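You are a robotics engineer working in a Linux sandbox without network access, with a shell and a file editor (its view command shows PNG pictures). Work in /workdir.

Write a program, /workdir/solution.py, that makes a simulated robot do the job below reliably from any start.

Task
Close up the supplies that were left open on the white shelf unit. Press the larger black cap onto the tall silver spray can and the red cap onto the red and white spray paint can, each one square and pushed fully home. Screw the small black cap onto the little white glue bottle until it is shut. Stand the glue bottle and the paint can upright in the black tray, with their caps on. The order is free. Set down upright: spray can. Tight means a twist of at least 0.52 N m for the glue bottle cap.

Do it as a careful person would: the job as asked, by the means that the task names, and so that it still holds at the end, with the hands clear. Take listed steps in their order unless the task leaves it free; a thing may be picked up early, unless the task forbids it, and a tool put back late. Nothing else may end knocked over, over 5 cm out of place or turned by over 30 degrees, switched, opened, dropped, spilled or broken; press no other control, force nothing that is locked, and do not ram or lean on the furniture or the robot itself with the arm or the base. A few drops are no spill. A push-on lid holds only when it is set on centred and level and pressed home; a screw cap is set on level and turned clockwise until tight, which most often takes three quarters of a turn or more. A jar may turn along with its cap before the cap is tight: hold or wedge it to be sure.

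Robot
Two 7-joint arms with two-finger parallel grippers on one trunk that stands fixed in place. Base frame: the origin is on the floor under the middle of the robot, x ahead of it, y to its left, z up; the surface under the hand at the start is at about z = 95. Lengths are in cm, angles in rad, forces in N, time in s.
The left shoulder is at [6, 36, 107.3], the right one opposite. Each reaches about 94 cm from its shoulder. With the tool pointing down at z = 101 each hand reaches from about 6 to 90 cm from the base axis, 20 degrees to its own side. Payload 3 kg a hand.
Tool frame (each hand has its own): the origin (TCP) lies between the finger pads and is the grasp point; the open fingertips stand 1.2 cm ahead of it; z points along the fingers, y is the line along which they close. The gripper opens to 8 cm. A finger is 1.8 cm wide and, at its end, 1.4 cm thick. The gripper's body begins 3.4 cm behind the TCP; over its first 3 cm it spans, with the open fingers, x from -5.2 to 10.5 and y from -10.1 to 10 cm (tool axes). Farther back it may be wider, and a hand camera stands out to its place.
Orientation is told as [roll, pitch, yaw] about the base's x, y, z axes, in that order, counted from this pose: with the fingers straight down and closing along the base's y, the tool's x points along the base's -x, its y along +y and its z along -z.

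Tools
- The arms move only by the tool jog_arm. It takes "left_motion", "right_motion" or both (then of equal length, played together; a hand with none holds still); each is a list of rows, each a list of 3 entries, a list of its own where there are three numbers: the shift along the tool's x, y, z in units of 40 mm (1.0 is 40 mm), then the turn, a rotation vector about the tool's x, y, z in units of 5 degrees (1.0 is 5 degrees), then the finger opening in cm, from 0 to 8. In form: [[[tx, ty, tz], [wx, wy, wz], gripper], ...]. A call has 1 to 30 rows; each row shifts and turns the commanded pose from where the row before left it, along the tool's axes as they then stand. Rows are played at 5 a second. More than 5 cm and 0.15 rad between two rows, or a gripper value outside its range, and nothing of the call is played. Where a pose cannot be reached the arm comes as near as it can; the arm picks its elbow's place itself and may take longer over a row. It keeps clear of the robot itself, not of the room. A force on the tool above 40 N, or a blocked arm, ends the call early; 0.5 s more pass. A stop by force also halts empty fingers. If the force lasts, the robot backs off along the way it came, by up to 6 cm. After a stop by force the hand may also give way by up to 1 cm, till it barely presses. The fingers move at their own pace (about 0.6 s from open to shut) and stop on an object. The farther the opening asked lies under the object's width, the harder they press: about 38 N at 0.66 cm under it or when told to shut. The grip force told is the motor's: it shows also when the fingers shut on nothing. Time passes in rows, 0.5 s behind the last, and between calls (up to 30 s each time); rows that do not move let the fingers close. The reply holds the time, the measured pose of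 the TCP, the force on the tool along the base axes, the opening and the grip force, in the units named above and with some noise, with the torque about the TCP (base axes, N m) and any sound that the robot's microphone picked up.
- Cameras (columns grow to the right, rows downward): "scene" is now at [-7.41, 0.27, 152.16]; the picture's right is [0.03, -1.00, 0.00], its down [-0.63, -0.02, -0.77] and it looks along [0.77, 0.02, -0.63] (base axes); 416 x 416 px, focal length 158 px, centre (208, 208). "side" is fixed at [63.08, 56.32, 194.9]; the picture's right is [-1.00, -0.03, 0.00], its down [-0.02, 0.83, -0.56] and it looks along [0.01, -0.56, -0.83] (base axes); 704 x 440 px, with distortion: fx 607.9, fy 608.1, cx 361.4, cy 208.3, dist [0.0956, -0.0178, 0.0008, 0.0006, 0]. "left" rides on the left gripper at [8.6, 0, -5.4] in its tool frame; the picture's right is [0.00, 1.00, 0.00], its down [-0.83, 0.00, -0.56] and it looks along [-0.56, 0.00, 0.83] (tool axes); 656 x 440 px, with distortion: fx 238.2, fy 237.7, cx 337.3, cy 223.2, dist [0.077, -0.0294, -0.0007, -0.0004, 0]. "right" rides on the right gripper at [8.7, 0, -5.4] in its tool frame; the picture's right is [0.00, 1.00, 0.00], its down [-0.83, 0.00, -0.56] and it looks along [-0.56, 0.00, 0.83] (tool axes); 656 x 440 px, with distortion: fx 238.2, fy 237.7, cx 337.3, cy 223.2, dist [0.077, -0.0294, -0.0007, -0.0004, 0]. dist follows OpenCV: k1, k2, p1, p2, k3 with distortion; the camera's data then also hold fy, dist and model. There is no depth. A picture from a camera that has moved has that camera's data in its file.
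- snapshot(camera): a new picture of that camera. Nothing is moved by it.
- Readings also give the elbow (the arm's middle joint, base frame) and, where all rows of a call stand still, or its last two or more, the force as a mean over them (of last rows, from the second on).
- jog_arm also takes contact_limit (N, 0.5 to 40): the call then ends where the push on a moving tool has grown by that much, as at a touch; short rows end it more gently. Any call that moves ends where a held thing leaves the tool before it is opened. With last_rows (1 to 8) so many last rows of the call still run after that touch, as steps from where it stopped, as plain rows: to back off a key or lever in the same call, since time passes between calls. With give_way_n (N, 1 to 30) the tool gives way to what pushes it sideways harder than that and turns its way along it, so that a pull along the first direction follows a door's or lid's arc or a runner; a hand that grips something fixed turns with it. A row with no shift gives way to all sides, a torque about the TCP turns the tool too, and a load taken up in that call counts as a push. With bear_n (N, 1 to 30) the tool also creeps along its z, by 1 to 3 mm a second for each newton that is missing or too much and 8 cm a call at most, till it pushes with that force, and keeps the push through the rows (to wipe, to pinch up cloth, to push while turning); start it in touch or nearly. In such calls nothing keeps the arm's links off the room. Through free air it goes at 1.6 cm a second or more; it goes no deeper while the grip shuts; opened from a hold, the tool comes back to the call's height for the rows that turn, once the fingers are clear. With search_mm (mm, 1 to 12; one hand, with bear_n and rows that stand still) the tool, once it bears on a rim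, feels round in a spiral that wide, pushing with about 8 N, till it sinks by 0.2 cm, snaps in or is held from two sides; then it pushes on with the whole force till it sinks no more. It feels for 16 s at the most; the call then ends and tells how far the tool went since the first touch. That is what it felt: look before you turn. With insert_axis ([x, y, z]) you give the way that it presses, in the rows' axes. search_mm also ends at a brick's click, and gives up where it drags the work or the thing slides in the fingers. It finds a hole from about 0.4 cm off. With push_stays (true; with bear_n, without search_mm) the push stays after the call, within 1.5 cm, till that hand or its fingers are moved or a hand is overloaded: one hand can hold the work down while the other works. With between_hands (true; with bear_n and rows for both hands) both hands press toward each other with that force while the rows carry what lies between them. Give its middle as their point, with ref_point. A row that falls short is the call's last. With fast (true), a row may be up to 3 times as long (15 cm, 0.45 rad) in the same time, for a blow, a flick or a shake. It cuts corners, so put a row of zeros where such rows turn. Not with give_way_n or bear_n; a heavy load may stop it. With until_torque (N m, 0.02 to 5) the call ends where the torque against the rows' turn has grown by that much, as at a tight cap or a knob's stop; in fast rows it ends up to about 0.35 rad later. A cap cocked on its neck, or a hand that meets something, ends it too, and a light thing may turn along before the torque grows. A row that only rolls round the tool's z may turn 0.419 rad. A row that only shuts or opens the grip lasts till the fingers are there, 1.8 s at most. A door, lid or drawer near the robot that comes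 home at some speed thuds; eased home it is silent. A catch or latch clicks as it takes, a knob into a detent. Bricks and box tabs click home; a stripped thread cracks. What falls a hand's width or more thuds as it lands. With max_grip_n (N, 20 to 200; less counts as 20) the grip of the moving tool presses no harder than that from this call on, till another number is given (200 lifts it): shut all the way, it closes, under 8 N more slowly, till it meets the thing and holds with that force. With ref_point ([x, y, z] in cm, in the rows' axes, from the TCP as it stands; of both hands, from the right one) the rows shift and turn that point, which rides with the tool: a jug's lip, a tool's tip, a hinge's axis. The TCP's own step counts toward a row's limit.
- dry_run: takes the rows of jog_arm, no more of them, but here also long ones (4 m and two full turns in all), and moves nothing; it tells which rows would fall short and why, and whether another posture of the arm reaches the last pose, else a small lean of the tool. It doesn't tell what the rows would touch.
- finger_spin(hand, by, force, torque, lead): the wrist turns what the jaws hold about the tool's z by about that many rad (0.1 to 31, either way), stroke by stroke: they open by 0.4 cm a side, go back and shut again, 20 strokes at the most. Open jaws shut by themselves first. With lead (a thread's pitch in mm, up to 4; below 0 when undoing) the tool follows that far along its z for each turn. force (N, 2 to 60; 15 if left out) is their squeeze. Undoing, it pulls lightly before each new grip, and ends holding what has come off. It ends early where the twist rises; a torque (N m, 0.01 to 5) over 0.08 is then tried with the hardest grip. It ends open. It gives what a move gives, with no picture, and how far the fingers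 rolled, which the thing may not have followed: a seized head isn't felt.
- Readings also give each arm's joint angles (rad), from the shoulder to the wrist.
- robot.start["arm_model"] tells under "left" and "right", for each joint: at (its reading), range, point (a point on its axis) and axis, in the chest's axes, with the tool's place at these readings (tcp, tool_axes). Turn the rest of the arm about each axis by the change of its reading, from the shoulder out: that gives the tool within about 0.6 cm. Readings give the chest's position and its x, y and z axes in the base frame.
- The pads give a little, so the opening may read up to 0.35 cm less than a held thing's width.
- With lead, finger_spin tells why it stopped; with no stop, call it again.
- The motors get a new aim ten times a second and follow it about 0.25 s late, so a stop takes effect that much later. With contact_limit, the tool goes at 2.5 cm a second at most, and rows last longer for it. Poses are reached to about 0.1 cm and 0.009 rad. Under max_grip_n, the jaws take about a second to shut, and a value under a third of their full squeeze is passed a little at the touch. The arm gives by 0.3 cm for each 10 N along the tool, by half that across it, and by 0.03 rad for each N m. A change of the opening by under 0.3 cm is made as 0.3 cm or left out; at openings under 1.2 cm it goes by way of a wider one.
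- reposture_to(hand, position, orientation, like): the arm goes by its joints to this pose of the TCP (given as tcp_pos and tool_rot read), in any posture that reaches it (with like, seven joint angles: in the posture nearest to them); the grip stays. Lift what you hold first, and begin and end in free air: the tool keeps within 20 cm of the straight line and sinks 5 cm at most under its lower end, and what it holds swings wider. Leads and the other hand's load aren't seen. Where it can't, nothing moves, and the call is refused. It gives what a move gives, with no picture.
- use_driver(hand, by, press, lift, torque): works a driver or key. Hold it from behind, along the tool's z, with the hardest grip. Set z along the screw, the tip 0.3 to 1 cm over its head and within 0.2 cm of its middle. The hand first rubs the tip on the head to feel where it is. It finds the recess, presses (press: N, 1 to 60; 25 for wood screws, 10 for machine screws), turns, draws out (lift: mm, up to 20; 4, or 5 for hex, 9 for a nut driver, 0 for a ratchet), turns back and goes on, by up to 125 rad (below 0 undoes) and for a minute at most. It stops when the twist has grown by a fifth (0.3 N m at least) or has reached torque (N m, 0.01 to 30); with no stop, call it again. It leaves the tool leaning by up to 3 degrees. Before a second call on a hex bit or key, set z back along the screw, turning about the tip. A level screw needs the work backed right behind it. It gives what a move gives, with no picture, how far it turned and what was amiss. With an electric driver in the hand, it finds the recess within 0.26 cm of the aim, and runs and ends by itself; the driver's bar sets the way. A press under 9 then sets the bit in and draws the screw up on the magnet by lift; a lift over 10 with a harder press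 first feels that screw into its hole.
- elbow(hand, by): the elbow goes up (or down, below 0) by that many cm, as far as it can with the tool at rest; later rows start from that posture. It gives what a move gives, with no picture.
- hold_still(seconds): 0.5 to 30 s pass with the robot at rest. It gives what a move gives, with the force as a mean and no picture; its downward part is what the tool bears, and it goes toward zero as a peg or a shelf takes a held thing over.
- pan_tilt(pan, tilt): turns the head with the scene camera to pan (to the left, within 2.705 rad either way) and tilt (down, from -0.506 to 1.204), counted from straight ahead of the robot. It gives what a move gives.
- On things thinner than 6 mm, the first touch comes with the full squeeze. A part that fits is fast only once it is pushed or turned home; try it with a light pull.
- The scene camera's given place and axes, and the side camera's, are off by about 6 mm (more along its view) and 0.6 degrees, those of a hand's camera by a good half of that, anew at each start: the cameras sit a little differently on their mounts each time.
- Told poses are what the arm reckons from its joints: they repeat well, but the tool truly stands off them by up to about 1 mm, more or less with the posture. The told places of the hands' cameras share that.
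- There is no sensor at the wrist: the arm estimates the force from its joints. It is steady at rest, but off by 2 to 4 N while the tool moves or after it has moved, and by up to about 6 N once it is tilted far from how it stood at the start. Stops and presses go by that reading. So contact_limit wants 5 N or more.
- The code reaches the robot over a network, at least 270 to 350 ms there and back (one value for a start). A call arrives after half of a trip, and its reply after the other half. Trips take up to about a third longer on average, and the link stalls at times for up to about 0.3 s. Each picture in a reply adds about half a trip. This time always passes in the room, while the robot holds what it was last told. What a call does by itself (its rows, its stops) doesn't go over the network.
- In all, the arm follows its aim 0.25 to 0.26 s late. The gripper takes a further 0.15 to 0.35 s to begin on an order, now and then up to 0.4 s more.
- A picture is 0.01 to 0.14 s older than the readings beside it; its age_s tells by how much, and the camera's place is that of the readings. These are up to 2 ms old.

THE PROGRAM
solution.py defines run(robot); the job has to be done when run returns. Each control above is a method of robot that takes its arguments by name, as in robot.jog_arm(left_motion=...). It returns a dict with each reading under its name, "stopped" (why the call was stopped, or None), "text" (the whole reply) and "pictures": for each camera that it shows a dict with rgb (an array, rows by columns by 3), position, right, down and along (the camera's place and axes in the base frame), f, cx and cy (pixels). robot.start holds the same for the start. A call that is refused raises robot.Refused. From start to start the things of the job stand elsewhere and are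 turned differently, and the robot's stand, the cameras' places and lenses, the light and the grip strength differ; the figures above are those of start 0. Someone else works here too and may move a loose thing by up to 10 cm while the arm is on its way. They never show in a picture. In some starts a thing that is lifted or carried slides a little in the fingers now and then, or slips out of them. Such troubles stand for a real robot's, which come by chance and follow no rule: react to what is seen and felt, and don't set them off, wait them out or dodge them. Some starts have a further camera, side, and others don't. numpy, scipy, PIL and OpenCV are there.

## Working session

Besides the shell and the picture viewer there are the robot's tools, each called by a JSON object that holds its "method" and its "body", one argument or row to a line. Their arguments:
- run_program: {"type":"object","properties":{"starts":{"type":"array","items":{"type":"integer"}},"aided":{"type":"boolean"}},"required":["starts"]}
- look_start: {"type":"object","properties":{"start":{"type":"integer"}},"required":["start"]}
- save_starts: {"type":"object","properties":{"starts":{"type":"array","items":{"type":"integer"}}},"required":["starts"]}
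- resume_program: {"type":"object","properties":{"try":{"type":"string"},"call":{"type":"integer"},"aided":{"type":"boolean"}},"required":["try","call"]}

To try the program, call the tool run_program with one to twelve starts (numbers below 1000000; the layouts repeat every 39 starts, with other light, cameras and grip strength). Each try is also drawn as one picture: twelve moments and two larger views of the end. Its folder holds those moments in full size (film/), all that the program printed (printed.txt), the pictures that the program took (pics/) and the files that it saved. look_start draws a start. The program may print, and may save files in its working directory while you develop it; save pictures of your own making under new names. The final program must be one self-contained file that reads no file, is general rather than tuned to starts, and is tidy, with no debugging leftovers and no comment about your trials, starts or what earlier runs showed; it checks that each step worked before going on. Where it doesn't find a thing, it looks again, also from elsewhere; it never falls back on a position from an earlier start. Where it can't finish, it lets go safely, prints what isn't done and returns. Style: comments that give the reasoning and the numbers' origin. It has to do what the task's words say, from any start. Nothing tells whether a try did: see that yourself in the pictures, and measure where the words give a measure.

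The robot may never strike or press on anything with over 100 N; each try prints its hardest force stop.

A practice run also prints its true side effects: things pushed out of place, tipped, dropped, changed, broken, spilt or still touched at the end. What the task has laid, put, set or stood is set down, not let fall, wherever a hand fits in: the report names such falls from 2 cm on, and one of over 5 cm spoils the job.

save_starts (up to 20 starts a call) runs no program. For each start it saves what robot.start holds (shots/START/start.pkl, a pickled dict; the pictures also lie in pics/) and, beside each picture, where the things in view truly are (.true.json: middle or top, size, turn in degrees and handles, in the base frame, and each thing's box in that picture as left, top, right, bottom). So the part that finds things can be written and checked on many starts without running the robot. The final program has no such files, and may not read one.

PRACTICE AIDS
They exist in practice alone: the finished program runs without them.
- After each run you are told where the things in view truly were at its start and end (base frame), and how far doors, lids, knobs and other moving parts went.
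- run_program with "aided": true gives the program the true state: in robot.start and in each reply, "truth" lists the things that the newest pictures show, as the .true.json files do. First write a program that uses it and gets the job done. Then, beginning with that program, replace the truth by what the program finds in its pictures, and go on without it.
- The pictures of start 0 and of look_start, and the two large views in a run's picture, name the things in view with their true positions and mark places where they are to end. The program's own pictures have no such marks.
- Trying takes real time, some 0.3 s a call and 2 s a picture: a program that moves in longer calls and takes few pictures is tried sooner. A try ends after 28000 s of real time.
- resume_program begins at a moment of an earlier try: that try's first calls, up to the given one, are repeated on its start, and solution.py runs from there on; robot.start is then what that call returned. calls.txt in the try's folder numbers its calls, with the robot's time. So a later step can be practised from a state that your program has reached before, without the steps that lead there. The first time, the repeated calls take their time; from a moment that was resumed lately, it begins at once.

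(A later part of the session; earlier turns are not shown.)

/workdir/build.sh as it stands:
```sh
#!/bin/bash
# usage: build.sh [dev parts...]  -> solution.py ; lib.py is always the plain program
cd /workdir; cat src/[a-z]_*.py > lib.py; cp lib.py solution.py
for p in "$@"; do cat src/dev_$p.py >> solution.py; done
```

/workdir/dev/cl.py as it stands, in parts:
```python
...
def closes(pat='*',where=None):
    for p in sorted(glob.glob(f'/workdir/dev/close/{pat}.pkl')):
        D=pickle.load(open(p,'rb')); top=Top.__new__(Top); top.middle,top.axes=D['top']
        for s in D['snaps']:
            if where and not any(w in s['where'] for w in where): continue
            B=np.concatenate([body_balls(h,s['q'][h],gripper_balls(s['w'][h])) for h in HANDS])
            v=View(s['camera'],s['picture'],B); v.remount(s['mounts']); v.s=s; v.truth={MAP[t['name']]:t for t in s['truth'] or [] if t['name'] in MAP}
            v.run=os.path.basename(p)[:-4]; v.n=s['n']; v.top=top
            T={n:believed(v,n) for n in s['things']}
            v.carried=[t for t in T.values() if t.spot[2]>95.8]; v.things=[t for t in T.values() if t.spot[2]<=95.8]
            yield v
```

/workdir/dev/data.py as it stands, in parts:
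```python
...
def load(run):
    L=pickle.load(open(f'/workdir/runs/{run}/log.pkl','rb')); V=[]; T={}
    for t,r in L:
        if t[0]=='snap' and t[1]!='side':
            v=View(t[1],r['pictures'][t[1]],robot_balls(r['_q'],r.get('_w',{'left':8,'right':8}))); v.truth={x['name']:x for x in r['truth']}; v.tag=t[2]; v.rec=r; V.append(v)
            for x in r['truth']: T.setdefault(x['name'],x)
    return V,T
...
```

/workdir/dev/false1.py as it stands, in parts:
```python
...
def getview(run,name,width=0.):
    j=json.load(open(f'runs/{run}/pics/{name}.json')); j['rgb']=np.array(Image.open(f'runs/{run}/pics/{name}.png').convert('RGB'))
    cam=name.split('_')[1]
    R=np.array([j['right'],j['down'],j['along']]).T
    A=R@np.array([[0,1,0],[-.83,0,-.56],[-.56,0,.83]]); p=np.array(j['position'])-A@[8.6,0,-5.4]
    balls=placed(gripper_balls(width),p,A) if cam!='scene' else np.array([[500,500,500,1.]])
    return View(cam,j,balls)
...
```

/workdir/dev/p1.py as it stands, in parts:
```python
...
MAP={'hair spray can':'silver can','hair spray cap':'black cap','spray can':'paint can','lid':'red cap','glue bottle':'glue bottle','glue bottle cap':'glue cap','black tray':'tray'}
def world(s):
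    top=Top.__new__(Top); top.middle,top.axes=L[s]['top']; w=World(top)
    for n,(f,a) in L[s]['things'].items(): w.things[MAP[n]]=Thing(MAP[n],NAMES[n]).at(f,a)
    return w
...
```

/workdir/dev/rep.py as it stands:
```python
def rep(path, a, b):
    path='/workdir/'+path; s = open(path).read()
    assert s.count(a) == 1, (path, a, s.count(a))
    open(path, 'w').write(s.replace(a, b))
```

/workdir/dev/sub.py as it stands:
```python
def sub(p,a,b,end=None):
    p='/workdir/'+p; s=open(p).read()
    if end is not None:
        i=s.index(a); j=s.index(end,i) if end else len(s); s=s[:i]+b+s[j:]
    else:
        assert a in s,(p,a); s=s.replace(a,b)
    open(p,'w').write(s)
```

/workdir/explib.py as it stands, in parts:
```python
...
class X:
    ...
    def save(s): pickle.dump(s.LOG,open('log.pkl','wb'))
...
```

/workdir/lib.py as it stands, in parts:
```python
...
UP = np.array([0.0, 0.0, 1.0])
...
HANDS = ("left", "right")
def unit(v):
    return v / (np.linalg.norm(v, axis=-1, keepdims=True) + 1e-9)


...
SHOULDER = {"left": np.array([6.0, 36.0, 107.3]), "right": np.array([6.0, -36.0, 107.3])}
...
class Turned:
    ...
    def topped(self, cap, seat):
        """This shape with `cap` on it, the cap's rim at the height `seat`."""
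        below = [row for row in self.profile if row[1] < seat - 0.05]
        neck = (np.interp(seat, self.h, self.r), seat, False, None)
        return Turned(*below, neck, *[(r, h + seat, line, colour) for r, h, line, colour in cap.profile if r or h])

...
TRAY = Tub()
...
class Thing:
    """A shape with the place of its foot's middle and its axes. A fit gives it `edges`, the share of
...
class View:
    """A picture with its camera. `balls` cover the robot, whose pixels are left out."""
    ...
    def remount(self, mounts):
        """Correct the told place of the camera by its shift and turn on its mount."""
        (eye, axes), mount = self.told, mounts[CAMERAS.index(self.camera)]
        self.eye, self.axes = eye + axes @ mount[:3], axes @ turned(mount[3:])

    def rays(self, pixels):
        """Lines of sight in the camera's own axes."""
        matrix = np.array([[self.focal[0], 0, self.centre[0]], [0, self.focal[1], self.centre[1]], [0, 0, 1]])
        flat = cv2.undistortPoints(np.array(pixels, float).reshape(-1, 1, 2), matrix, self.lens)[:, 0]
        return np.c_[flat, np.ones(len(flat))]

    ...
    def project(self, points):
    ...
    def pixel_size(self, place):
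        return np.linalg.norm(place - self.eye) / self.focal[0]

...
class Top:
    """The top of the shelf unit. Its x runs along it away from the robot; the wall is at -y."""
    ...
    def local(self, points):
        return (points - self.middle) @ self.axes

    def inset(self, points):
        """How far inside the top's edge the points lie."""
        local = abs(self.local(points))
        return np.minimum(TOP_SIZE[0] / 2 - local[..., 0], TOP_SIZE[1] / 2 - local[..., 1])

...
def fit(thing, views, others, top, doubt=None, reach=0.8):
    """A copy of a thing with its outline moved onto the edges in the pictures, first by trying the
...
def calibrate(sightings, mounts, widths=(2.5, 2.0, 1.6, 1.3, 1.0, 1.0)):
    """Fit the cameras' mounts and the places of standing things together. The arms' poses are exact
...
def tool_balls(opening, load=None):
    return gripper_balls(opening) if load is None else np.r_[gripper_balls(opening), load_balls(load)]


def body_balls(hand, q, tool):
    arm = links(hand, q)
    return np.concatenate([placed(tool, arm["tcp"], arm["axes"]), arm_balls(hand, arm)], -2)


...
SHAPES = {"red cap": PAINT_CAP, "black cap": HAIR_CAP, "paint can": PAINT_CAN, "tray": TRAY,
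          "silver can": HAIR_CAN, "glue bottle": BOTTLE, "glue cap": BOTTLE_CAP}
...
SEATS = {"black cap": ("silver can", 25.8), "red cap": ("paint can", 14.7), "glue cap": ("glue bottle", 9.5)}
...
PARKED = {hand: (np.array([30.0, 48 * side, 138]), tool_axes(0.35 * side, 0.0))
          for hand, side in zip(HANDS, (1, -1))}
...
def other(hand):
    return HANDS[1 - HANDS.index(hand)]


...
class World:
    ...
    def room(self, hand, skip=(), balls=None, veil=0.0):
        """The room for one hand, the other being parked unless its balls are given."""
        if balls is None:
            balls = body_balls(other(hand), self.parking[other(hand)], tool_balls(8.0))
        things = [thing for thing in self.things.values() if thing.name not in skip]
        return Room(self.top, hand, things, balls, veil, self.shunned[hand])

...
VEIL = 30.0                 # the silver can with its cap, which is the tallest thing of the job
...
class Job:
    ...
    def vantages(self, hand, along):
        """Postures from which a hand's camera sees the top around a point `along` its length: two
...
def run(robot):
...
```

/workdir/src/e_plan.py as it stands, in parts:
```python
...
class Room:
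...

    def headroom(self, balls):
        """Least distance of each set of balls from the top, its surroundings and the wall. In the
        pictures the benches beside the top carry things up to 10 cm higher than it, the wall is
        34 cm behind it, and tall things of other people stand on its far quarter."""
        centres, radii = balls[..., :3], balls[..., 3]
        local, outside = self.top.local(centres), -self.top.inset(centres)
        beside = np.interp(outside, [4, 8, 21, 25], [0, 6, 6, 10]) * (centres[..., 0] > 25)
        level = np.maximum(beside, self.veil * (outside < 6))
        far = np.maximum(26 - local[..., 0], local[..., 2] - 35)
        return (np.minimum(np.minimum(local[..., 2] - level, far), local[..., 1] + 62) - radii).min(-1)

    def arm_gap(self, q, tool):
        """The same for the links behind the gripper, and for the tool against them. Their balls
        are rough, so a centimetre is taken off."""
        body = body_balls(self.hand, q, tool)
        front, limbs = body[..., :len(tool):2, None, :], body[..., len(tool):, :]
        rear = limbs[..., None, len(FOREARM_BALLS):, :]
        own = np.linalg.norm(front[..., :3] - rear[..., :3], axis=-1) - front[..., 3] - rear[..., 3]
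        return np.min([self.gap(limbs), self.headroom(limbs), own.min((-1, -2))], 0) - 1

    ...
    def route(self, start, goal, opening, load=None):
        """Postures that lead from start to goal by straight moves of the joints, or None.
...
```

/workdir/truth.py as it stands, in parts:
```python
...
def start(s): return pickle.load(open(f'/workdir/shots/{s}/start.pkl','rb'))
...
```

{"method": "run_program", "body": {
  "starts": [14,29,0],
  "aided": true
}}

```text
start 14: the program ran to its end; ended at 28 s after 15 calls; force stops 0; side effects: none; picture: runs/028_start14/film.png
truly, at the start (base frame, cm): hair spray can middle [63.2, -26.7, 108.1], turned -142.0 degrees; spray can middle [38.0, -15.0, 103.9], turned -118.0 degrees; glue bottle middle [63.2, -42.0, 100.3], turned 73.0 degrees; black tray middle [94.5, -22.0, 98.5], turned -113.0 degrees; hair spray button middle [63.2, -26.7, 122.5], slid to -0.0 (shut 0.0, open 0.4); glue bottle cap middle [42.7, -37.9, 95.8], turned -45.0 degrees; hair spray cap middle [50.5, -10.3, 97.2], turned -45.0 degrees
truly, at the end (base frame, cm): hair spray can middle [63.2, -26.7, 108.1], turned -142.0 degrees; spray can middle [38.0, -15.0, 103.9], turned -118.0 degrees; glue bottle middle [63.2, -42.0, 100.3], turned 73.0 degrees; black tray middle [94.5, -22.0, 98.5], turned -113.0 degrees; hanging socket bar middle [52.7, 54.1, 124.5], turned -105.0 degrees; delta printer plug middle [49.9, 54.8, 115.9], turned -105.0 degrees; hair spray button middle [63.2, -26.7, 122.5], slid to -0.0 (shut 0.0, open 0.4); glue bottle cap middle [42.7, -37.9, 95.8], turned -45.0 degrees
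truly, parts that move: hair spray button slides from 0 (shut) to 4 (open) mm: -0 at the start, -0 to -0 on the way, -0 at the end

start 29: the program ran to its end; ended at 44 s after 20 calls; force stops 0; side effects: none; picture: runs/028_start29/film.png
truly, at the start (base frame, cm): hair spray can middle [62.0, -32.6, 108.1], turned -129.0 degrees; spray can middle [35.7, -28.9, 103.9], turned 163.0 degrees; glue bottle middle [36.5, -62.4, 100.3], turned -167.0 degrees; black tray middle [63.4, -60.3, 98.5], turned -72.0 degrees; hair spray button middle [62.0, -32.6, 122.5], slid to -0.0 (shut 0.0, open 0.4)
truly, at the end (base frame, cm): hair spray can middle [62.0, -32.6, 108.1], turned -129.0 degrees; spray can middle [35.7, -28.9, 103.9], turned 163.0 degrees; glue bottle middle [36.5, -62.4, 100.3], turned -167.0 degrees; black tray middle [63.4, -60.3, 98.5], turned -72.0 degrees; hair spray button middle [62.0, -32.6, 122.5], slid to -0.0 (shut 0.0, open 0.4); lid middle [27.0, -36.3, 97.6], turned -90.0 degrees; glue bottle cap middle [23.0, -50.3, 95.8], turned -90.0 degrees
truly, parts that move: hair spray button slides from 0 (shut) to 4 (open) mm: -0 at the start, -0 to -0 on the way, -0 at the end

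start 0: the program ran to its end; ended at 28 s after 15 calls; force stops 0; side effects: none; picture: runs/028_start0/film.png
truly, at the start (base frame, cm): hair spray can middle [72.5, 17.5, 108.1], turned 52.0 degrees; spray can middle [74.4, -4.8, 103.9], turned 125.0 degrees; glue bottle middle [55.6, 3.2, 100.3], turned 170.0 degrees; black tray middle [91.4, 3.7, 98.5], turned 45.0 degrees; hair spray button middle [72.5, 17.5, 122.5], slid to -0.0 (shut 0.0, open 0.4)
truly, at the end (base frame, cm): hair spray can middle [72.5, 17.5, 108.1], turned 52.0 degrees; spray can middle [74.4, -4.8, 103.9], turned 125.0 degrees; glue bottle middle [55.6, 3.2, 100.3], turned 170.0 degrees; black tray middle [91.4, 3.7, 98.5], turned 45.0 degrees; hanging socket bar middle [52.7, 75.3, 124.5], turned -105.0 degrees; delta printer plug middle [49.9, 76.0, 115.9], turned -105.0 degrees
truly, parts that move: hair spray button slides from 0 (shut) to 4 (open) mm: -0 at the start, -0 to -0 on the way, -0 at the end
```

```bash
cd /workdir && ./build.sh && cat > dev/look1.py <<'EOF'
from p1 import *
from PIL import Image
s=sys.argv[1]
D=pickle.load(open(f'runs/028_start{s}/look.pkl','rb')); top=Top.__new__(Top); top.middle,top.axes=D['top']
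ims=[]
for r in D['snaps']:
    v=View(r['camera'],r['picture'],np.array([[500,500,500,1.]])); im=v.rgb.copy()
    im=(255*(im/255.)**.8).astype(np.uint8)
    for z in range(0,90,10):
        p=top.middle+top.axes@[10.3,66.3,z]
        if (p-v.eye)@v.axes[:,2]>5: cv2.circle(im,tuple(int(x) for x in v.project(p[None])[0]),2,(0,255,0),-1)
    ims.append(im)
    print(r['camera'],[(t['name'],t['centre']) for t in r['truth'] if t['name'] not in MAP and 'spray' not in t['name']])
W=np.zeros((416*2+440,1312,3),np.uint8)
for k,im in enumerate(ims[:5]): W[(k//3)*416:(k//3+1)*416,(k%3)*416:(k%3+1)*416]=im
for k,im in enumerate(ims[5:]): W[832:,k*656:(k+1)*656]=im
Image.fromarray(W).save(f'v/look{s}.png')
EOF
python3 dev/look1.py 14 | cut -c1-250; python3 dev/look1.py 29 | cut -c1-250
```

```text
scene [('hanging socket bar', [52.7, 54.1, 124.5]), ('delta printer plug', [49.9, 54.8, 115.9])]
scene [('hanging socket bar', [52.7, 54.1, 124.5]), ('delta printer plug', [49.9, 54.8, 115.9])]
scene [('hanging socket bar', [52.7, 54.1, 124.5]), ('delta printer plug', [49.9, 54.8, 115.9])]
scene [('hanging socket bar', [52.7, 54.1, 124.5]), ('delta printer plug', [49.9, 54.8, 115.9])]
scene [('hanging socket bar', [52.7, 54.1, 124.5]), ('delta printer plug', [49.9, 54.8, 115.9])]
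right [('hanging socket bar', [52.7, 54.1, 124.5]), ('delta printer plug', [49.9, 54.8, 115.9])]
scene []
scene []
scene []
scene []
scene []
right []
left []
```

View /workdir/v/look14.png

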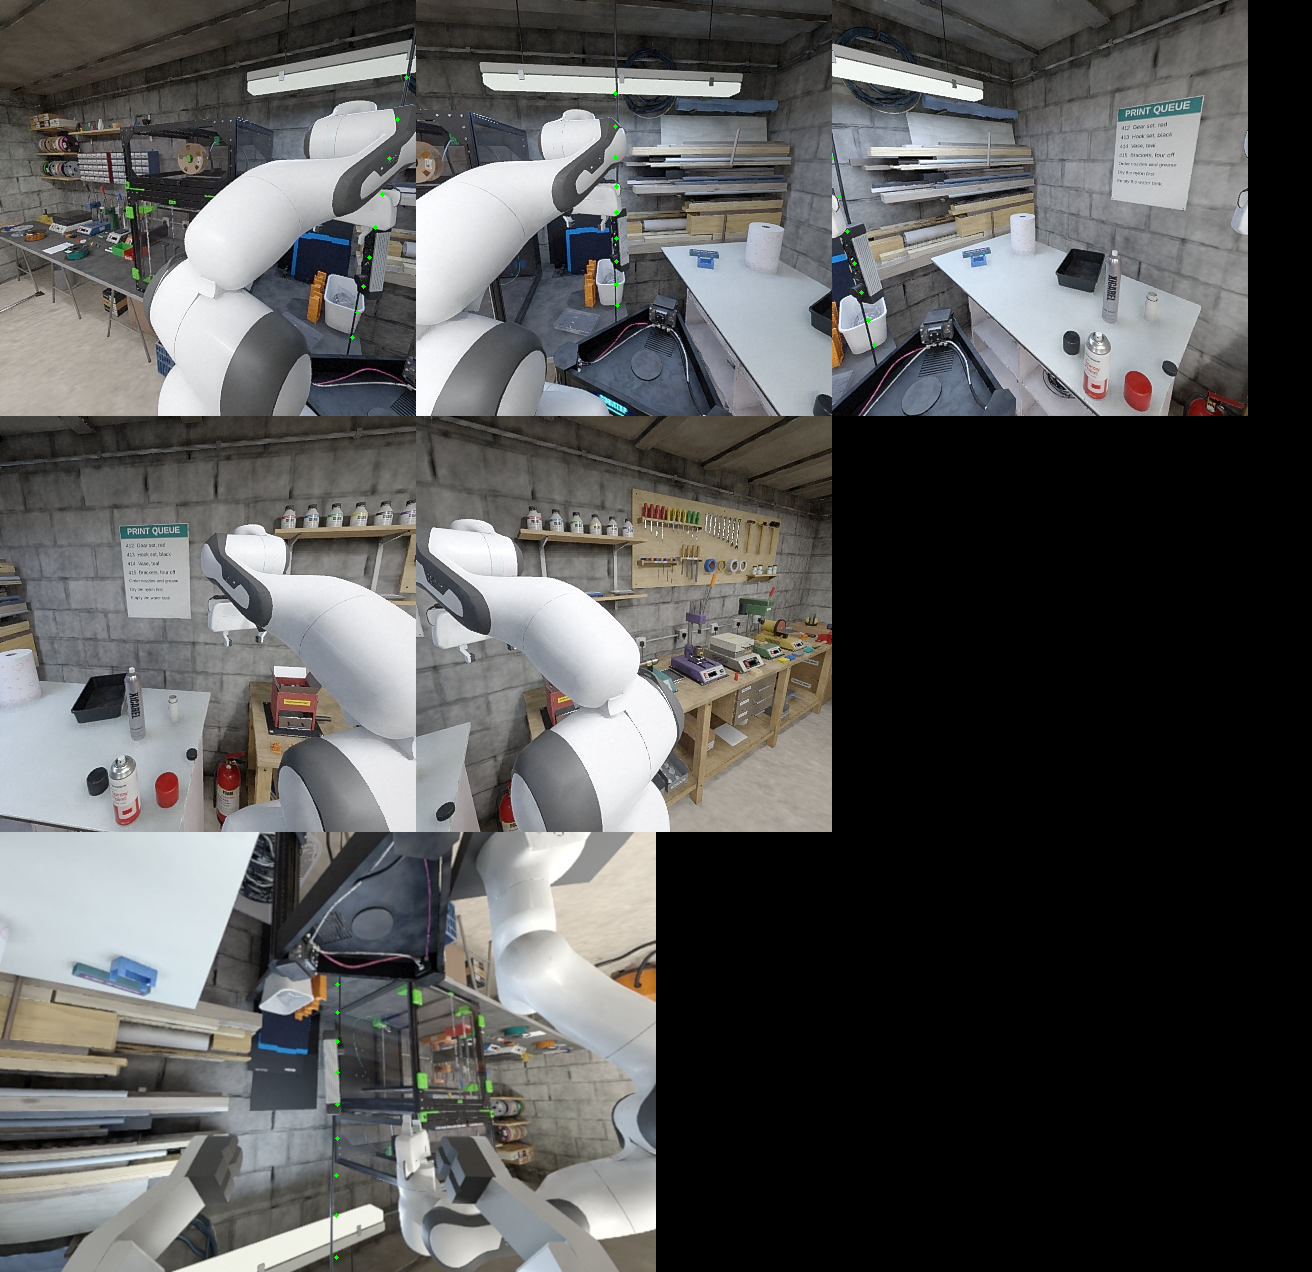

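View /workdir/v/look29.png

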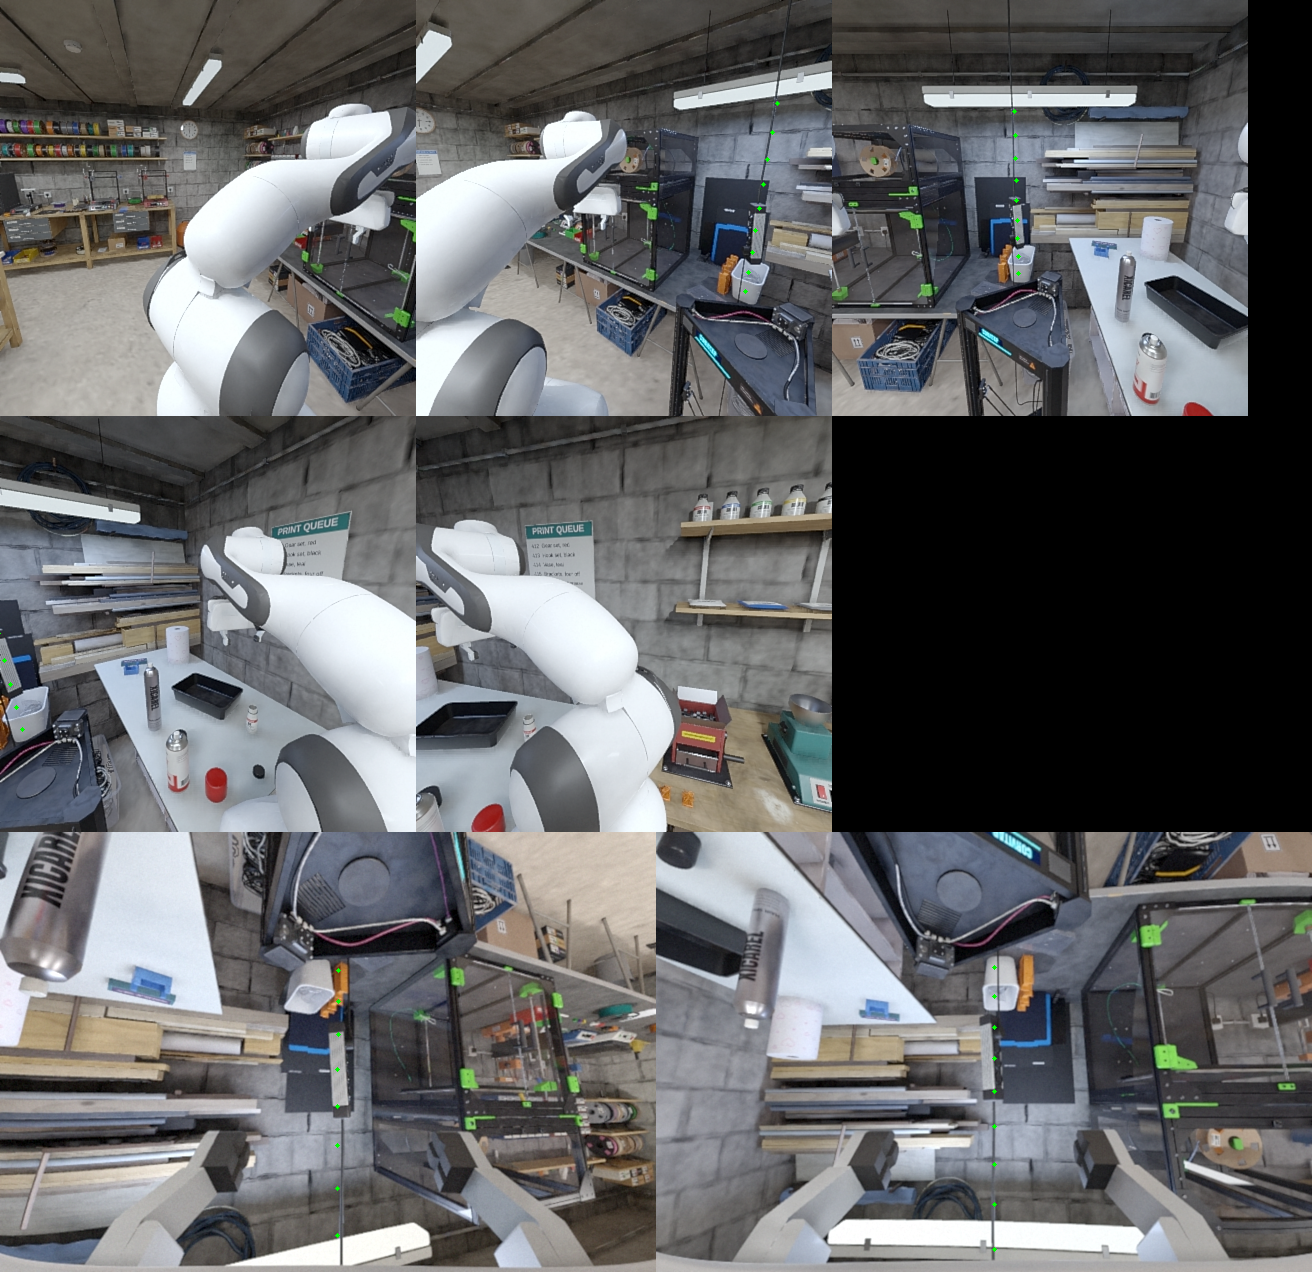

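```bash
cd /workdir && cat > dev/look2.py <<'EOF'
from p1 import *
def ray(s,k,px):
    D=pickle.load(open(f'runs/028_start{s}/look.pkl','rb')); top=Top.__new__(Top); top.middle,top.axes=D['top']; r=D['snaps'][k]
    v=View(r['camera'],r['picture'],np.array([[500,500,500,1.]])); return top.local(v.eye),unit(v.axes@v.rays([px])[0])@top.axes
def tri(*a):
    R=[ray(*x) for x in a]; A=sum(np.eye(3)-np.outer(d,d) for _,d in R); b=sum((np.eye(3)-np.outer(d,d))@e for e,d in R); p=np.linalg.solve(A,b)
    return p.round(0),[round(float(np.linalg.norm(np.cross(p-e,d))),1) for e,d in R]
print('lamp right',tri((29,2,(303,105)),(14,1,(324,94))))
print('lamp left',tri((29,2,(93,104)),(14,1,(68,86)),(29,5,(207,432))))
print('enclosure clip low',tri((29,2,(93,280)),(29,6,(528,227)),(29,5,(464,244))))
print('enclosure clip front',tri((29,6,(495,100)),(29,5,(457,143))))
print('wall shelf end',tri((29,4,(267,113)),(14,4,(103,120))))
print('lower shelf end',tri((29,4,(260,190)),(14,4,(135,180))))
print('extruder top',tri((29,2,(218,274)),(14,1,(247,300)),(14,2,(105,312))))
for s in (0,14,18,29):
    w=world(s); print(s,'shoulders local',[w.top.local(SHOULDER[h]).round(0) for h in HANDS],'park',[w.top.local(PARKED[h][0]).round(0) for h in HANDS])
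EOF
python3 dev/look2.py
cat > dev/sweep1.py <<'EOF'
from p1 import *
# rough envelope of the arms in the top's frame, from the logged postures at pictures and reposture ends
import re
P=[]
for f in sorted(glob.glob('runs/02[2-5]_*/log.pkl')):
    D=pickle.load(open(f,'rb'))
    if not D['top']: continue
    top=Top.__new__(Top); top.middle,top.axes=D['top']
    for s in D['snaps']:
        for h in HANDS:
            b=body_balls(h,s['q'][h],tool_balls(8.)); P.append(np.c_[top.local(b[:,:3]),b[:,3]])
P=np.concatenate(P)
print('max x',(P[:,0]+P[:,3]).max().round(),'max y',(P[:,1]+P[:,3]).max().round(),'min y',(P[:,1]-P[:,3]).min().round(),'max z',(P[:,2]+P[:,3]).max().round())
for lo in (-30,-15,0,10):
    m=P[:,0]+P[:,3]>lo; print('x>',lo,'max y',(P[m,1]+P[m,3]).max().round(),'max z',(P[m,2]+P[m,3]).max().round())
EOF
python3 dev/sweep1.py
```

```text
lamp right (array([41.,  0., 90.]), [0.2, 0.2])
lamp left (array([-82.,  55.,  48.]), [14.0, 14.7, 26.2])
enclosure clip low (array([-26.,  88.,  32.]), [9.9, 7.8, 11.6])
enclosure clip front (array([ 11., 115.,  -9.]), [0.5, 0.5])
wall shelf end (array([-94., -55.,  78.]), [1.1, 1.1])
lower shelf end (array([-94.,   0.,  54.]), [0.4, 0.4])
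extruder top (array([ 2., 49.,  6.]), [1.5, 0.5, 1.1])
0 shoulders local [array([-50.,  71.,  12.]), array([-101.,   20.,   12.])] park [array([-25.,  62.,  43.]), array([-93.,  -6.,  43.])]
14 shoulders local [array([-34.,  85.,  12.]), array([-86.,  35.,  12.])] park [array([-9., 77., 43.]), array([-78.,  10.,  43.])]
18 shoulders local [array([-30.,  92.,  12.]), array([-81.,  41.,  12.])] park [array([-5., 83., 43.]), array([-73.,  15.,  43.])]
29 shoulders local [array([-76.,  91.,  12.]), array([-76.,  19.,  12.])] park [array([-52., 103.,  43.]), array([-52.,   7.,  43.])]
max x 12.0 max y 113.0 min y -49.0 max z 70.0
x> -30 max y 108.0 max z 70.0
x> -15 max y 100.0 max z 70.0
x> 0 max y 93.0 max z 59.0
x> 10 max y 44.0 max z 30.0
```

```bash
cd /workdir && cat > /tmp/e2.py <<'EOF'
import sys; sys.path.insert(0,'/workdir/dev')
from sub import sub
sub('src/e_plan.py', '    def headroom(self, balls):', '''    def headroom(self, balls):
        """Least distance of each set of balls from the top and from the room around it, whose
        fittings were measured in the pictures, from the top's middle and along its axes."""
        centres, radii = balls[..., :3], balls[..., 3]
        (x, y, z), outside = np.moveaxis(self.top.local(centres), -1, 0), -self.top.inset(centres)
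        # The benches beside the top carry things up to 10 cm higher than it.
        beside = np.interp(outside, [4, 8, 21, 25], [0, 6, 6, 10]) * (centres[..., 0] > 25)
        distances = [z - np.maximum(beside, self.veil * (outside < 6)),
                     np.maximum(26 - x, z - 35),        # other people's tall things on its far quarter
                     y + 62,                            # the wall, with 4 cm to spare
                     np.hypot(x - 10, y - 66.5) - 9,    # a hanging socket bar and its leads, with the same
                     np.maximum(7 - x, 111 - y)]        # a tall printer, with the same
        return (functools.reduce(np.minimum, distances) - radii).min(-1)

''', end='    def arm_gap(self, q, tool):')
EOF
python3 /tmp/e2.py && ./build.sh && cat > dev/p4.py <<'EOF'
from p1 import *
# survey routes from the start posture, with the least distance to the socket bar
def bar(w,h,path):
    q=np.concatenate([np.linspace(a,b,60) for a,b in zip(path,path[1:])]); b=body_balls(h,q,tool_balls(8.)); l=w.top.local(b[...,:3])
    return (np.hypot(l[...,0]-10.3,l[...,1]-66.3)-b[...,3]).min()
for s in eval(sys.argv[1]):
    t0=time.time(); w=world(s); w.things={}; S=pickle.load(open(f'shots/{s}/start.pkl','rb')); Q={h:np.array(S[h+'_joint angles']) for h in HANDS}
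    job=Job.__new__(Job); job.world=w; out=[]
    def go(h,g):
        o=other(h); p=w.room(h,balls=body_balls(o,Q[o],tool_balls(8.)),veil=VEIL).route(Q[h],g,8.)
        if not p: out.append(h[0]+'!!'); return
        out.append(f'{h[0]}{len(p)-1}:{bar(w,h,p):.0f}' if h=='left' else 'r'); Q[h]=g
    for along in (-38,-52,-15):
        for h in HANDS:
            if abs(Q[other(h)]-w.parking[other(h)]).max()>.03: go(other(h),w.parking[other(h)])
            for q in job.vantages(h,along): go(h,q)
            go(h,w.parking[h])
        out.append('|')
    print(s,' '.join(out),f'{time.time()-t0:.0f}s',flush=True)
EOF
dev/par.sh dev/p4.py "[18,38,14,23,26,29,0,16]"; dev/par.sh dev/p3.py "[18,38,14,23]" | cut -c1-420; grep "^\(18\|38\|14\|23\) " /tmp/p3_new.txt | cut -c1-420
```

```text
18 r l1:31 l1:25 l2:25 l1:27 l2:13 r r r r r | l!! l2:11 l!! l1:30 l2:17 r r r r r | l2:12 l1:17 l1:17 l1:17 l2:12 r r r r r | 36s
14 r l1:37 l1:29 l1:29 l1:31 l2:11 r r r r r | l!! l2:13 l!! l1:31 l2:11 r r r r r | l1:11 l1:20 l1:20 l1:21 l2:13 r r r r r | 44s
26 r l1:40 l1:36 l1:36 l1:36 l1:16 r r r r r | l1:24 l1:41 l2:41 l1:43 l1:17 r r r r r | l1:22 l1:26 l1:26 l1:24 l1:13 r r r r r | 44s
0 r l1:47 l1:43 l1:43 l1:44 l1:24 r r r r r | l1:28 l1:44 l2:44 l1:50 l1:25 r r r r r | l1:27 l1:22 l1:22 l1:32 l1:21 r r r r r | 48s
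38 r l1:35 l1:26 l2:26 l1:27 l2:13 r r r r r | l!! l2:11 l!! l1:29 l2:16 r r r r r | l2:12 l1:17 l1:17 l1:17 l2:12 r r r r r | 37s
23 r l1:43 l1:35 l1:35 l1:36 l1:16 r r r r r | l1:24 l1:41 l2:41 l1:42 l1:17 r r r r r | l1:22 l1:25 l1:25 l1:24 l1:13 r r r r r | 47s
29 r l!! l1:44 l!! l1:47 l1:34 r r r r r | l!! l1:30 l!! l1:54 l1:36 r r r r r | l!! l1:26 l!! l1:35 l1:31 r r r r r | 40s
16 r l1:52 l1:41 l1:41 l1:42 l1:22 r r r r r | l1:28 l1:45 l1:45 l1:49 l1:23 r r r r r | l1:27 l1:22 l1:22 l1:30 l1:19 r r r r r | 45s
18 rp r-15:1.8 L35/34 q1.5 in10>10~22>26 up0|bp r-30:1.8 L29/27 q0.9 in10>10~12>17 up0|pn r30:3.8 L24/18 q1.1 in20>20~23>22 up2|*gt r0:1.1 L13/13 q0.3 in24>24~26>24 up0|gp r0:1.2 L16/16 q0.8 in18>18~21>24 up0|m0 2.5z104 L18/18 q2.1 in24>17~23>17 up0|gt r30:9.7 L45/37 q2.1 in16>15~22>15 up7 85s
14 rp l-30:2.2 L21/16 q0.8 in6>5~6>5 up2|bp r-30:2.0 L30/29 q1.0 in11>11~17>24 up0|gp r0:4.2 L23/23 q0.9 in2>2~5>9 up0|m0 2.5z104 L55/32 q2.4 in13>13~16>17 up15|gt r-50:8.8 L33/30 q1.3 in13>13~24>26 up4|pn r-60:7.3 L51/49 q2.1 in5>5~21>20 up2 63s
38 rp r15:1.9 L33/28 q1.5 in10>10~19>27 up0|bp r-15:1.5 L32/30 q1.1 in10>10~16>21 up0|gp r0:3.2 L15/15 q0.6 in13>9~12>9 up0|m0 3.3z104 L25/25 q2.1 in5>5~13>10 up0|gt r30:5.1 L68/47 q2.5 in7>7~19>11 up18|pn r30:7.0 L23/19 q1.1 in26>18~25>18 up3 76s
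23 rp r0:1.3 L36/23 q1.3 in10>10~13>20 up0|gp r0:1.1 L18/17 q0.8 in6>6~11>14 up0|m0 5.9z104 L29/28 q2.6 in13>5~10>5 up0|gt r-50:9.5 L75/35 q2.8 in6>6~23>12 up18|pn r-60:9.1 L41/33 q2.7 in20>19~25>19 up7|bp r30:2.2 L36/32 q1.1 in18>8~16>8 up0 114s
14 rp l-30:2.2 L21/16 q0.8 in6>5~6>5 up2|bp r-30:2.0 L30/29 q1.0 in11>11~17>24 up0|gp r0:4.2 L23/23 q0.9 in2>2~5>9 up0|m0 2.5z104 L55/32 q2.4 in13>13~16>17 up15|gt r-50:8.8 L33/30 q1.3 in13>13~24>26 up4|pn r-60:7.3 L51/49 q2.1 in5>5~21>20 up2 71s
18 rp r-15:1.8 L35/34 q1.5 in10>10~22>26 up0|bp r-30:1.8 L29/27 q0.9 in10>10~12>17 up0|pn r30:3.8 L24/18 q1.1 in20>20~23>22 up2|*gt r0:1.1 L13/13 q0.3 in24>24~26>24 up0|gp r0:1.2 L16/16 q0.8 in18>18~21>24 up0|m0 2.5z104 L18/18 q2.1 in24>17~23>17 up0|gt r30:9.7 L45/37 q2.1 in16>15~22>15 up7 79s
38 rp r15:1.9 L33/28 q1.5 in10>10~19>27 up0|bp r-15:1.5 L32/30 q1.1 in10>10~16>21 up0|gp r0:3.2 L15/15 q0.6 in13>9~12>9 up0|m0 3.3z104 L25/25 q2.1 in5>5~13>10 up0|gt r30:5.1 L68/47 q2.5 in7>7~19>11 up18|pn r30:7.0 L23/19 q1.1 in26>18~25>18 up3 84s
23 rp r0:1.3 L36/23 q1.3 in10>10~13>20 up0|gp r0:1.1 L18/17 q0.8 in6>6~11>14 up0|m0 5.9z104 L29/28 q2.6 in13>5~10>5 up0|gt r-50:9.5 L75/35 q2.8 in6>6~23>12 up18|pn r-60:9.1 L41/33 q2.7 in20>19~25>19 up7|bp r30:2.2 L36/32 q1.1 in18>8~16>8 up0 103s
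```

```bash
cd /workdir; cat > dev/others.py <<'EOF'
from p1 import *
import collections
names=collections.Counter()
for f in sorted(glob.glob(sys.argv[1]+'/log.pkl')):
    D=pickle.load(open(f,'rb')); P=collections.defaultdict(list)
    for s in D['snaps']:
        for t in s['truth'] or []:
            if t['name'] not in MAP and 'hair spray button' not in t['name']: P[t['name']].append(t['centre'])
    for n,p in P.items():
        names[n]+=1; d=np.linalg.norm(np.array(p)-p[0],axis=1).max()
        if d>.05: print(f.split('/')[1],n,round(d,1))
print(dict(names))
EOF
python3 dev/others.py 'runs/02[0-5]_*' | cut -c1-400; ls runs/027_start212/pics | grep png | tr '\n' ' '
```

```text
020_start2 failed print 7.0
022_start18 hanging socket bar 0.7
022_start18 delta printer plug 0.8
022_start27 failed print 6.9
022_start28 failed print 7.0
023_start18 hanging socket bar 12.6
023_start18 delta printer plug 13.6
023_start26 failed print 7.0
023_start27 failed print 6.9
023_start38 hanging socket bar 4.5
023_start38 delta printer plug 0.6
{'hanging socket bar': 51, 'delta printer plug': 44, 'failed print': 37, 'printed holder': 6, 'scrap crusher front roller': 2}
000_left.png 000_right.png 000_scene.png 000_side.png 004_left.png 010_left.png 015_left.png 018_left.png 022_right.png 025_right.png 027_right.png 034_right.png 037_scene.png 044_left.png 052_left.png 072_left.png 079_right.png 085_right.png 095_right.png 155_right.png 170_right.png 176_left.png 183_left.png 198_left.png 201_left.png 207_left.png 222_left.png 228_left.png 240_left.png 257_left.png 
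```

```bash
cd /workdir && python3 - <<'EOF'
import sys; sys.path.insert(0,'dev'); sys.path.insert(0,'.')
from p1 import *
for r in ('020_start2','022_start27','022_start28','023_start26'):
    D=pickle.load(open(f'runs/{r}/log.pkl','rb')); top=Top.__new__(Top); top.middle,top.axes=D['top']
    seq=[(s['n'],[tuple(t['centre']) for t in s['truth'] if t['name']=='failed print']) for s in D['snaps']]
    seq=[x for x in seq if x[1]]; o=[x for k,x in enumerate(seq) if k==0 or x[1]!=seq[k-1][1]]
    print(r,o[:6],top.local(np.array(seq[0][1][0])).round(0))
EOF
```

```text
020_start2 [(89, [(39.7, -51.0, 86.4)]), (91, [(39.7, -51.0, 86.4), (34.7, -55.9, 86.4)]), (97, [(39.7, -51.0, 86.4)])] [-93.  -9.  -9.]
022_start27 [(88, [(32.6, -51.0, 86.4)]), (132, [(32.6, -51.0, 86.4), (27.7, -55.9, 86.4)]), (164, [(32.6, -51.0, 86.4)])] [-93.  -8.  -9.]
022_start28 [(34, [(36.1, -54.5, 86.4)]), (39, [(36.1, -54.5, 86.4), (31.2, -59.5, 86.4)]), (54, [(36.1, -54.5, 86.4)])] [-93.  -9.  -9.]
023_start26 [(33, [(39.7, -65.1, 86.4), (34.8, -70.1, 86.4)]), (38, [(39.7, -65.1, 86.4)]), (52, [(39.7, -65.1, 86.4), (34.8, -70.1, 86.4)]), (54, [(39.7, -65.1, 86.4)])] [-93.  -9.  -9.]
```

```bash
cd /workdir && cat > dev/seat.py <<'EOF'
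"""Independent check of an unaided try: the height and tilt of each cap, fitted freely in the program's later pictures."""
from false1 import *
import re,os
def check(run):
    s=int(run.split('start')[1])%39; w=world(s); top=w.top
    names=sorted(os.path.basename(f)[:-4] for f in glob.glob(f'runs/{run}/pics/*.png') if 'side' not in f and 'scene' not in f)
    V=[getview(run,n,6.) for n in names]; sv=[v for v,n in zip(V,names) if 0<int(n[:3])<38][:8]
    T=list(w.things.values())
    M=calibrate([(v,t,[o for o in T if o is not t]) for v in sv for t in T if t.shape is not TRAY],np.zeros((3,6)))
    for v in V: v.remount(M)
    out=[]; crops=[]
    for cap,(can,seat) in list(SEATS.items())[:2]:
        base=w.things[can]; full=Thing(can,base.shape.topped(SHAPES[cap],seat),base.foot); best=None
        for v,n in zip(V,names):
            if int(n[:3])<38: continue
            d=np.linalg.norm(v.eye-(base.foot+full.shape.height*UP))
            if d>24: continue
            f=fit(full,[v],[],top)
            if best is None or f.merit>best[0].merit: best=(f,v,n)
        if best is None: out.append(f'{cap} no view'); crops.append(np.zeros((200,200,3),np.uint8)); continue
        f,v,n=best; hs=np.arange(-1.5,1.51,.1)
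        sc=[fit(Thing(can,base.shape.topped(SHAPES[cap],seat+h),f.foot),[v],[],top,reach=.3).edges for h in hs]
        out.append(f'{cap} {n} seat{hs[int(np.argmax(sc))]:+.1f} e{max(sc):.2f}')
        c=v.project((f.foot+(seat+1)*UP)[None])[0]; k=200/(11/v.pixel_size(f.foot+seat*UP))
        crops.append(cv2.warpAffine(v.rgb,np.array([[k,0,100-k*c[0]],[0,k,100-k*c[1]]],float),(200,200),flags=cv2.INTER_CUBIC)[::-1,::-1])
    print(run,'|'.join(out),flush=True); return np.vstack(crops)
runs=sorted(os.path.basename(r) for r in glob.glob('runs/'+sys.argv[1]+'*'))
C=[check(r) for r in runs]; C+=[C[0]*0]*(-len(C)%6)
Image.fromarray(np.vstack([np.hstack(C[k:k+6]) for k in range(0,len(C),6)])).save('v/seat.png')
EOF
time python3 dev/seat.py 027_
```

```text
027_start212 black cap 257_left seat-0.1 e0.58|red cap 072_left seat-0.1 e0.64
027_start213 black cap 207_right seat-1.5 e0.59|red cap 074_right seat+0.0 e0.68
027_start214 black cap 101_left seat-0.2 e0.49|red cap 071_right seat+0.1 e0.65
027_start215 black cap 070_left seat+1.4 e0.47|red cap 070_left seat+0.1 e0.63
027_start216 black cap 280_left seat+0.0 e0.59|red cap 073_right seat-0.1 e0.60
027_start217 black cap 108_left seat-0.1 e0.53|red cap 073_right seat-0.2 e0.60
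027_start218 black cap 272_right seat+0.0 e0.64|red cap 075_right seat-0.2 e0.71
027_start219 black cap 101_left seat+0.0 e0.57|red cap 067_left seat-0.2 e0.64
027_start220 black cap 256_left seat-0.1 e0.47|red cap 201_right seat+0.0 e0.65
027_start221 black cap 111_right seat-0.1 e0.47|red cap 071_right seat+0.0 e0.57
027_start222 black cap 108_left seat+0.0 e0.63|red cap 072_right seat+0.3 e0.58
027_start223 black cap 106_left seat+0.0 e0.60|red cap 114_right seat+0.0 e0.73
real	0m45.544s
user	0m43.766s
sys	0m1.239s
```

View /workdir/v/seat.png

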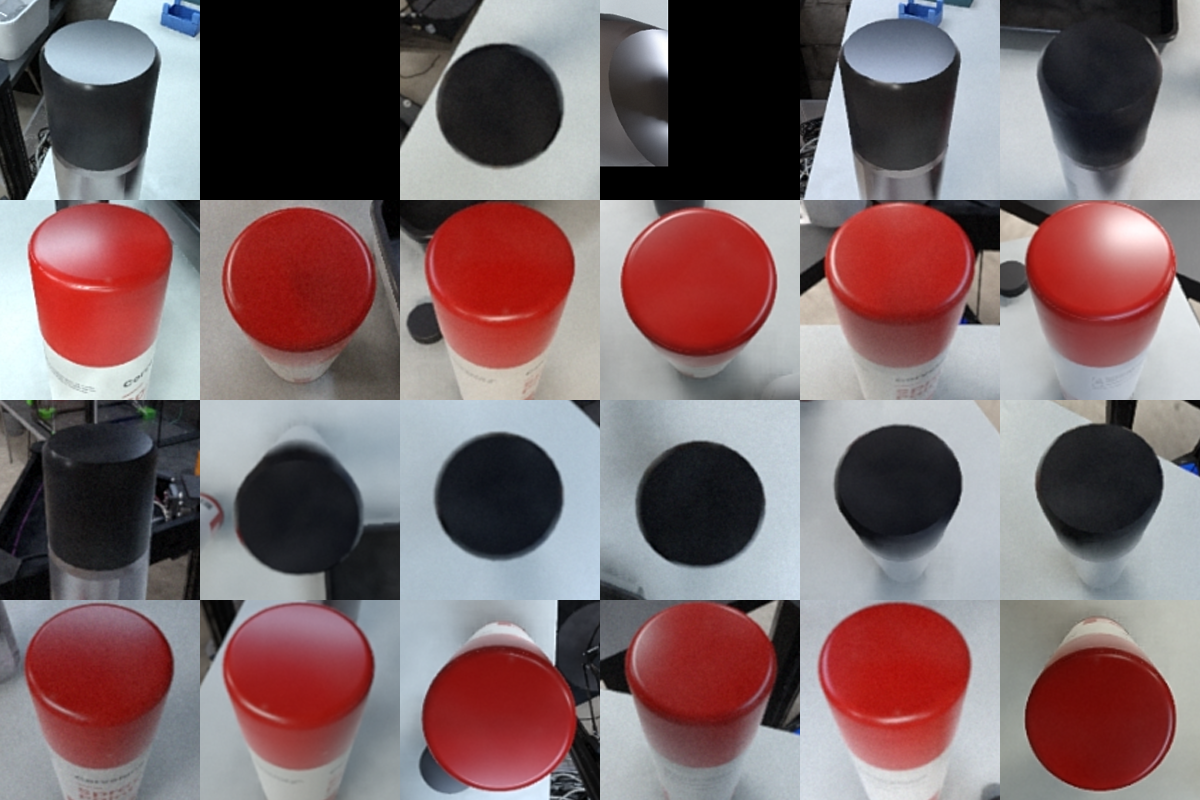

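```bash
cd /workdir && for s in 213 215; do ls runs/027_start$s/pics | grep png | tail -n +14 | tr '\n' ' '; echo; done
```

```text
042_right.png 051_right.png 074_right.png 080_right.png 087_right.png 106_right.png 111_right.png 118_right.png 129_right.png 190_right.png 204_right.png 207_right.png 214_right.png 229_right.png 235_right.png 241_right.png 256_right.png 
043_left.png 050_left.png 070_left.png 074_left.png 082_left.png 125_left.png 132_right.png 139_right.png 165_right.png 220_right.png 232_right.png 236_right.png 242_right.png 257_right.png 262_right.png 268_right.png 281_right.png 
```

```bash
cd /workdir && python3 - <<'EOF'
import sys; sys.path.insert(0,'dev')
from rep import rep
rep('dev/seat.py',"            if d>24: continue\n","            c=v.project((base.foot+(seat+2)*UP)[None])[0]\n            if d>24 or not (50<c[0]<606 and 30<c[1]<390): continue\n")
EOF
python3 dev/seat.py 027_start21[35]; ./build.sh; cmp lib.py solution.py; awk 'length > 120' solution.py; rm -rf src_ctx7b_backup; cp -r src src_ctx7b_backup
```

```text
027_start213 black cap 106_right seat-0.1 e0.49|red cap 074_right seat+0.0 e0.68
027_start215 black cap 125_left seat+0.0 e0.49|red cap 070_left seat+0.1 e0.63
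```

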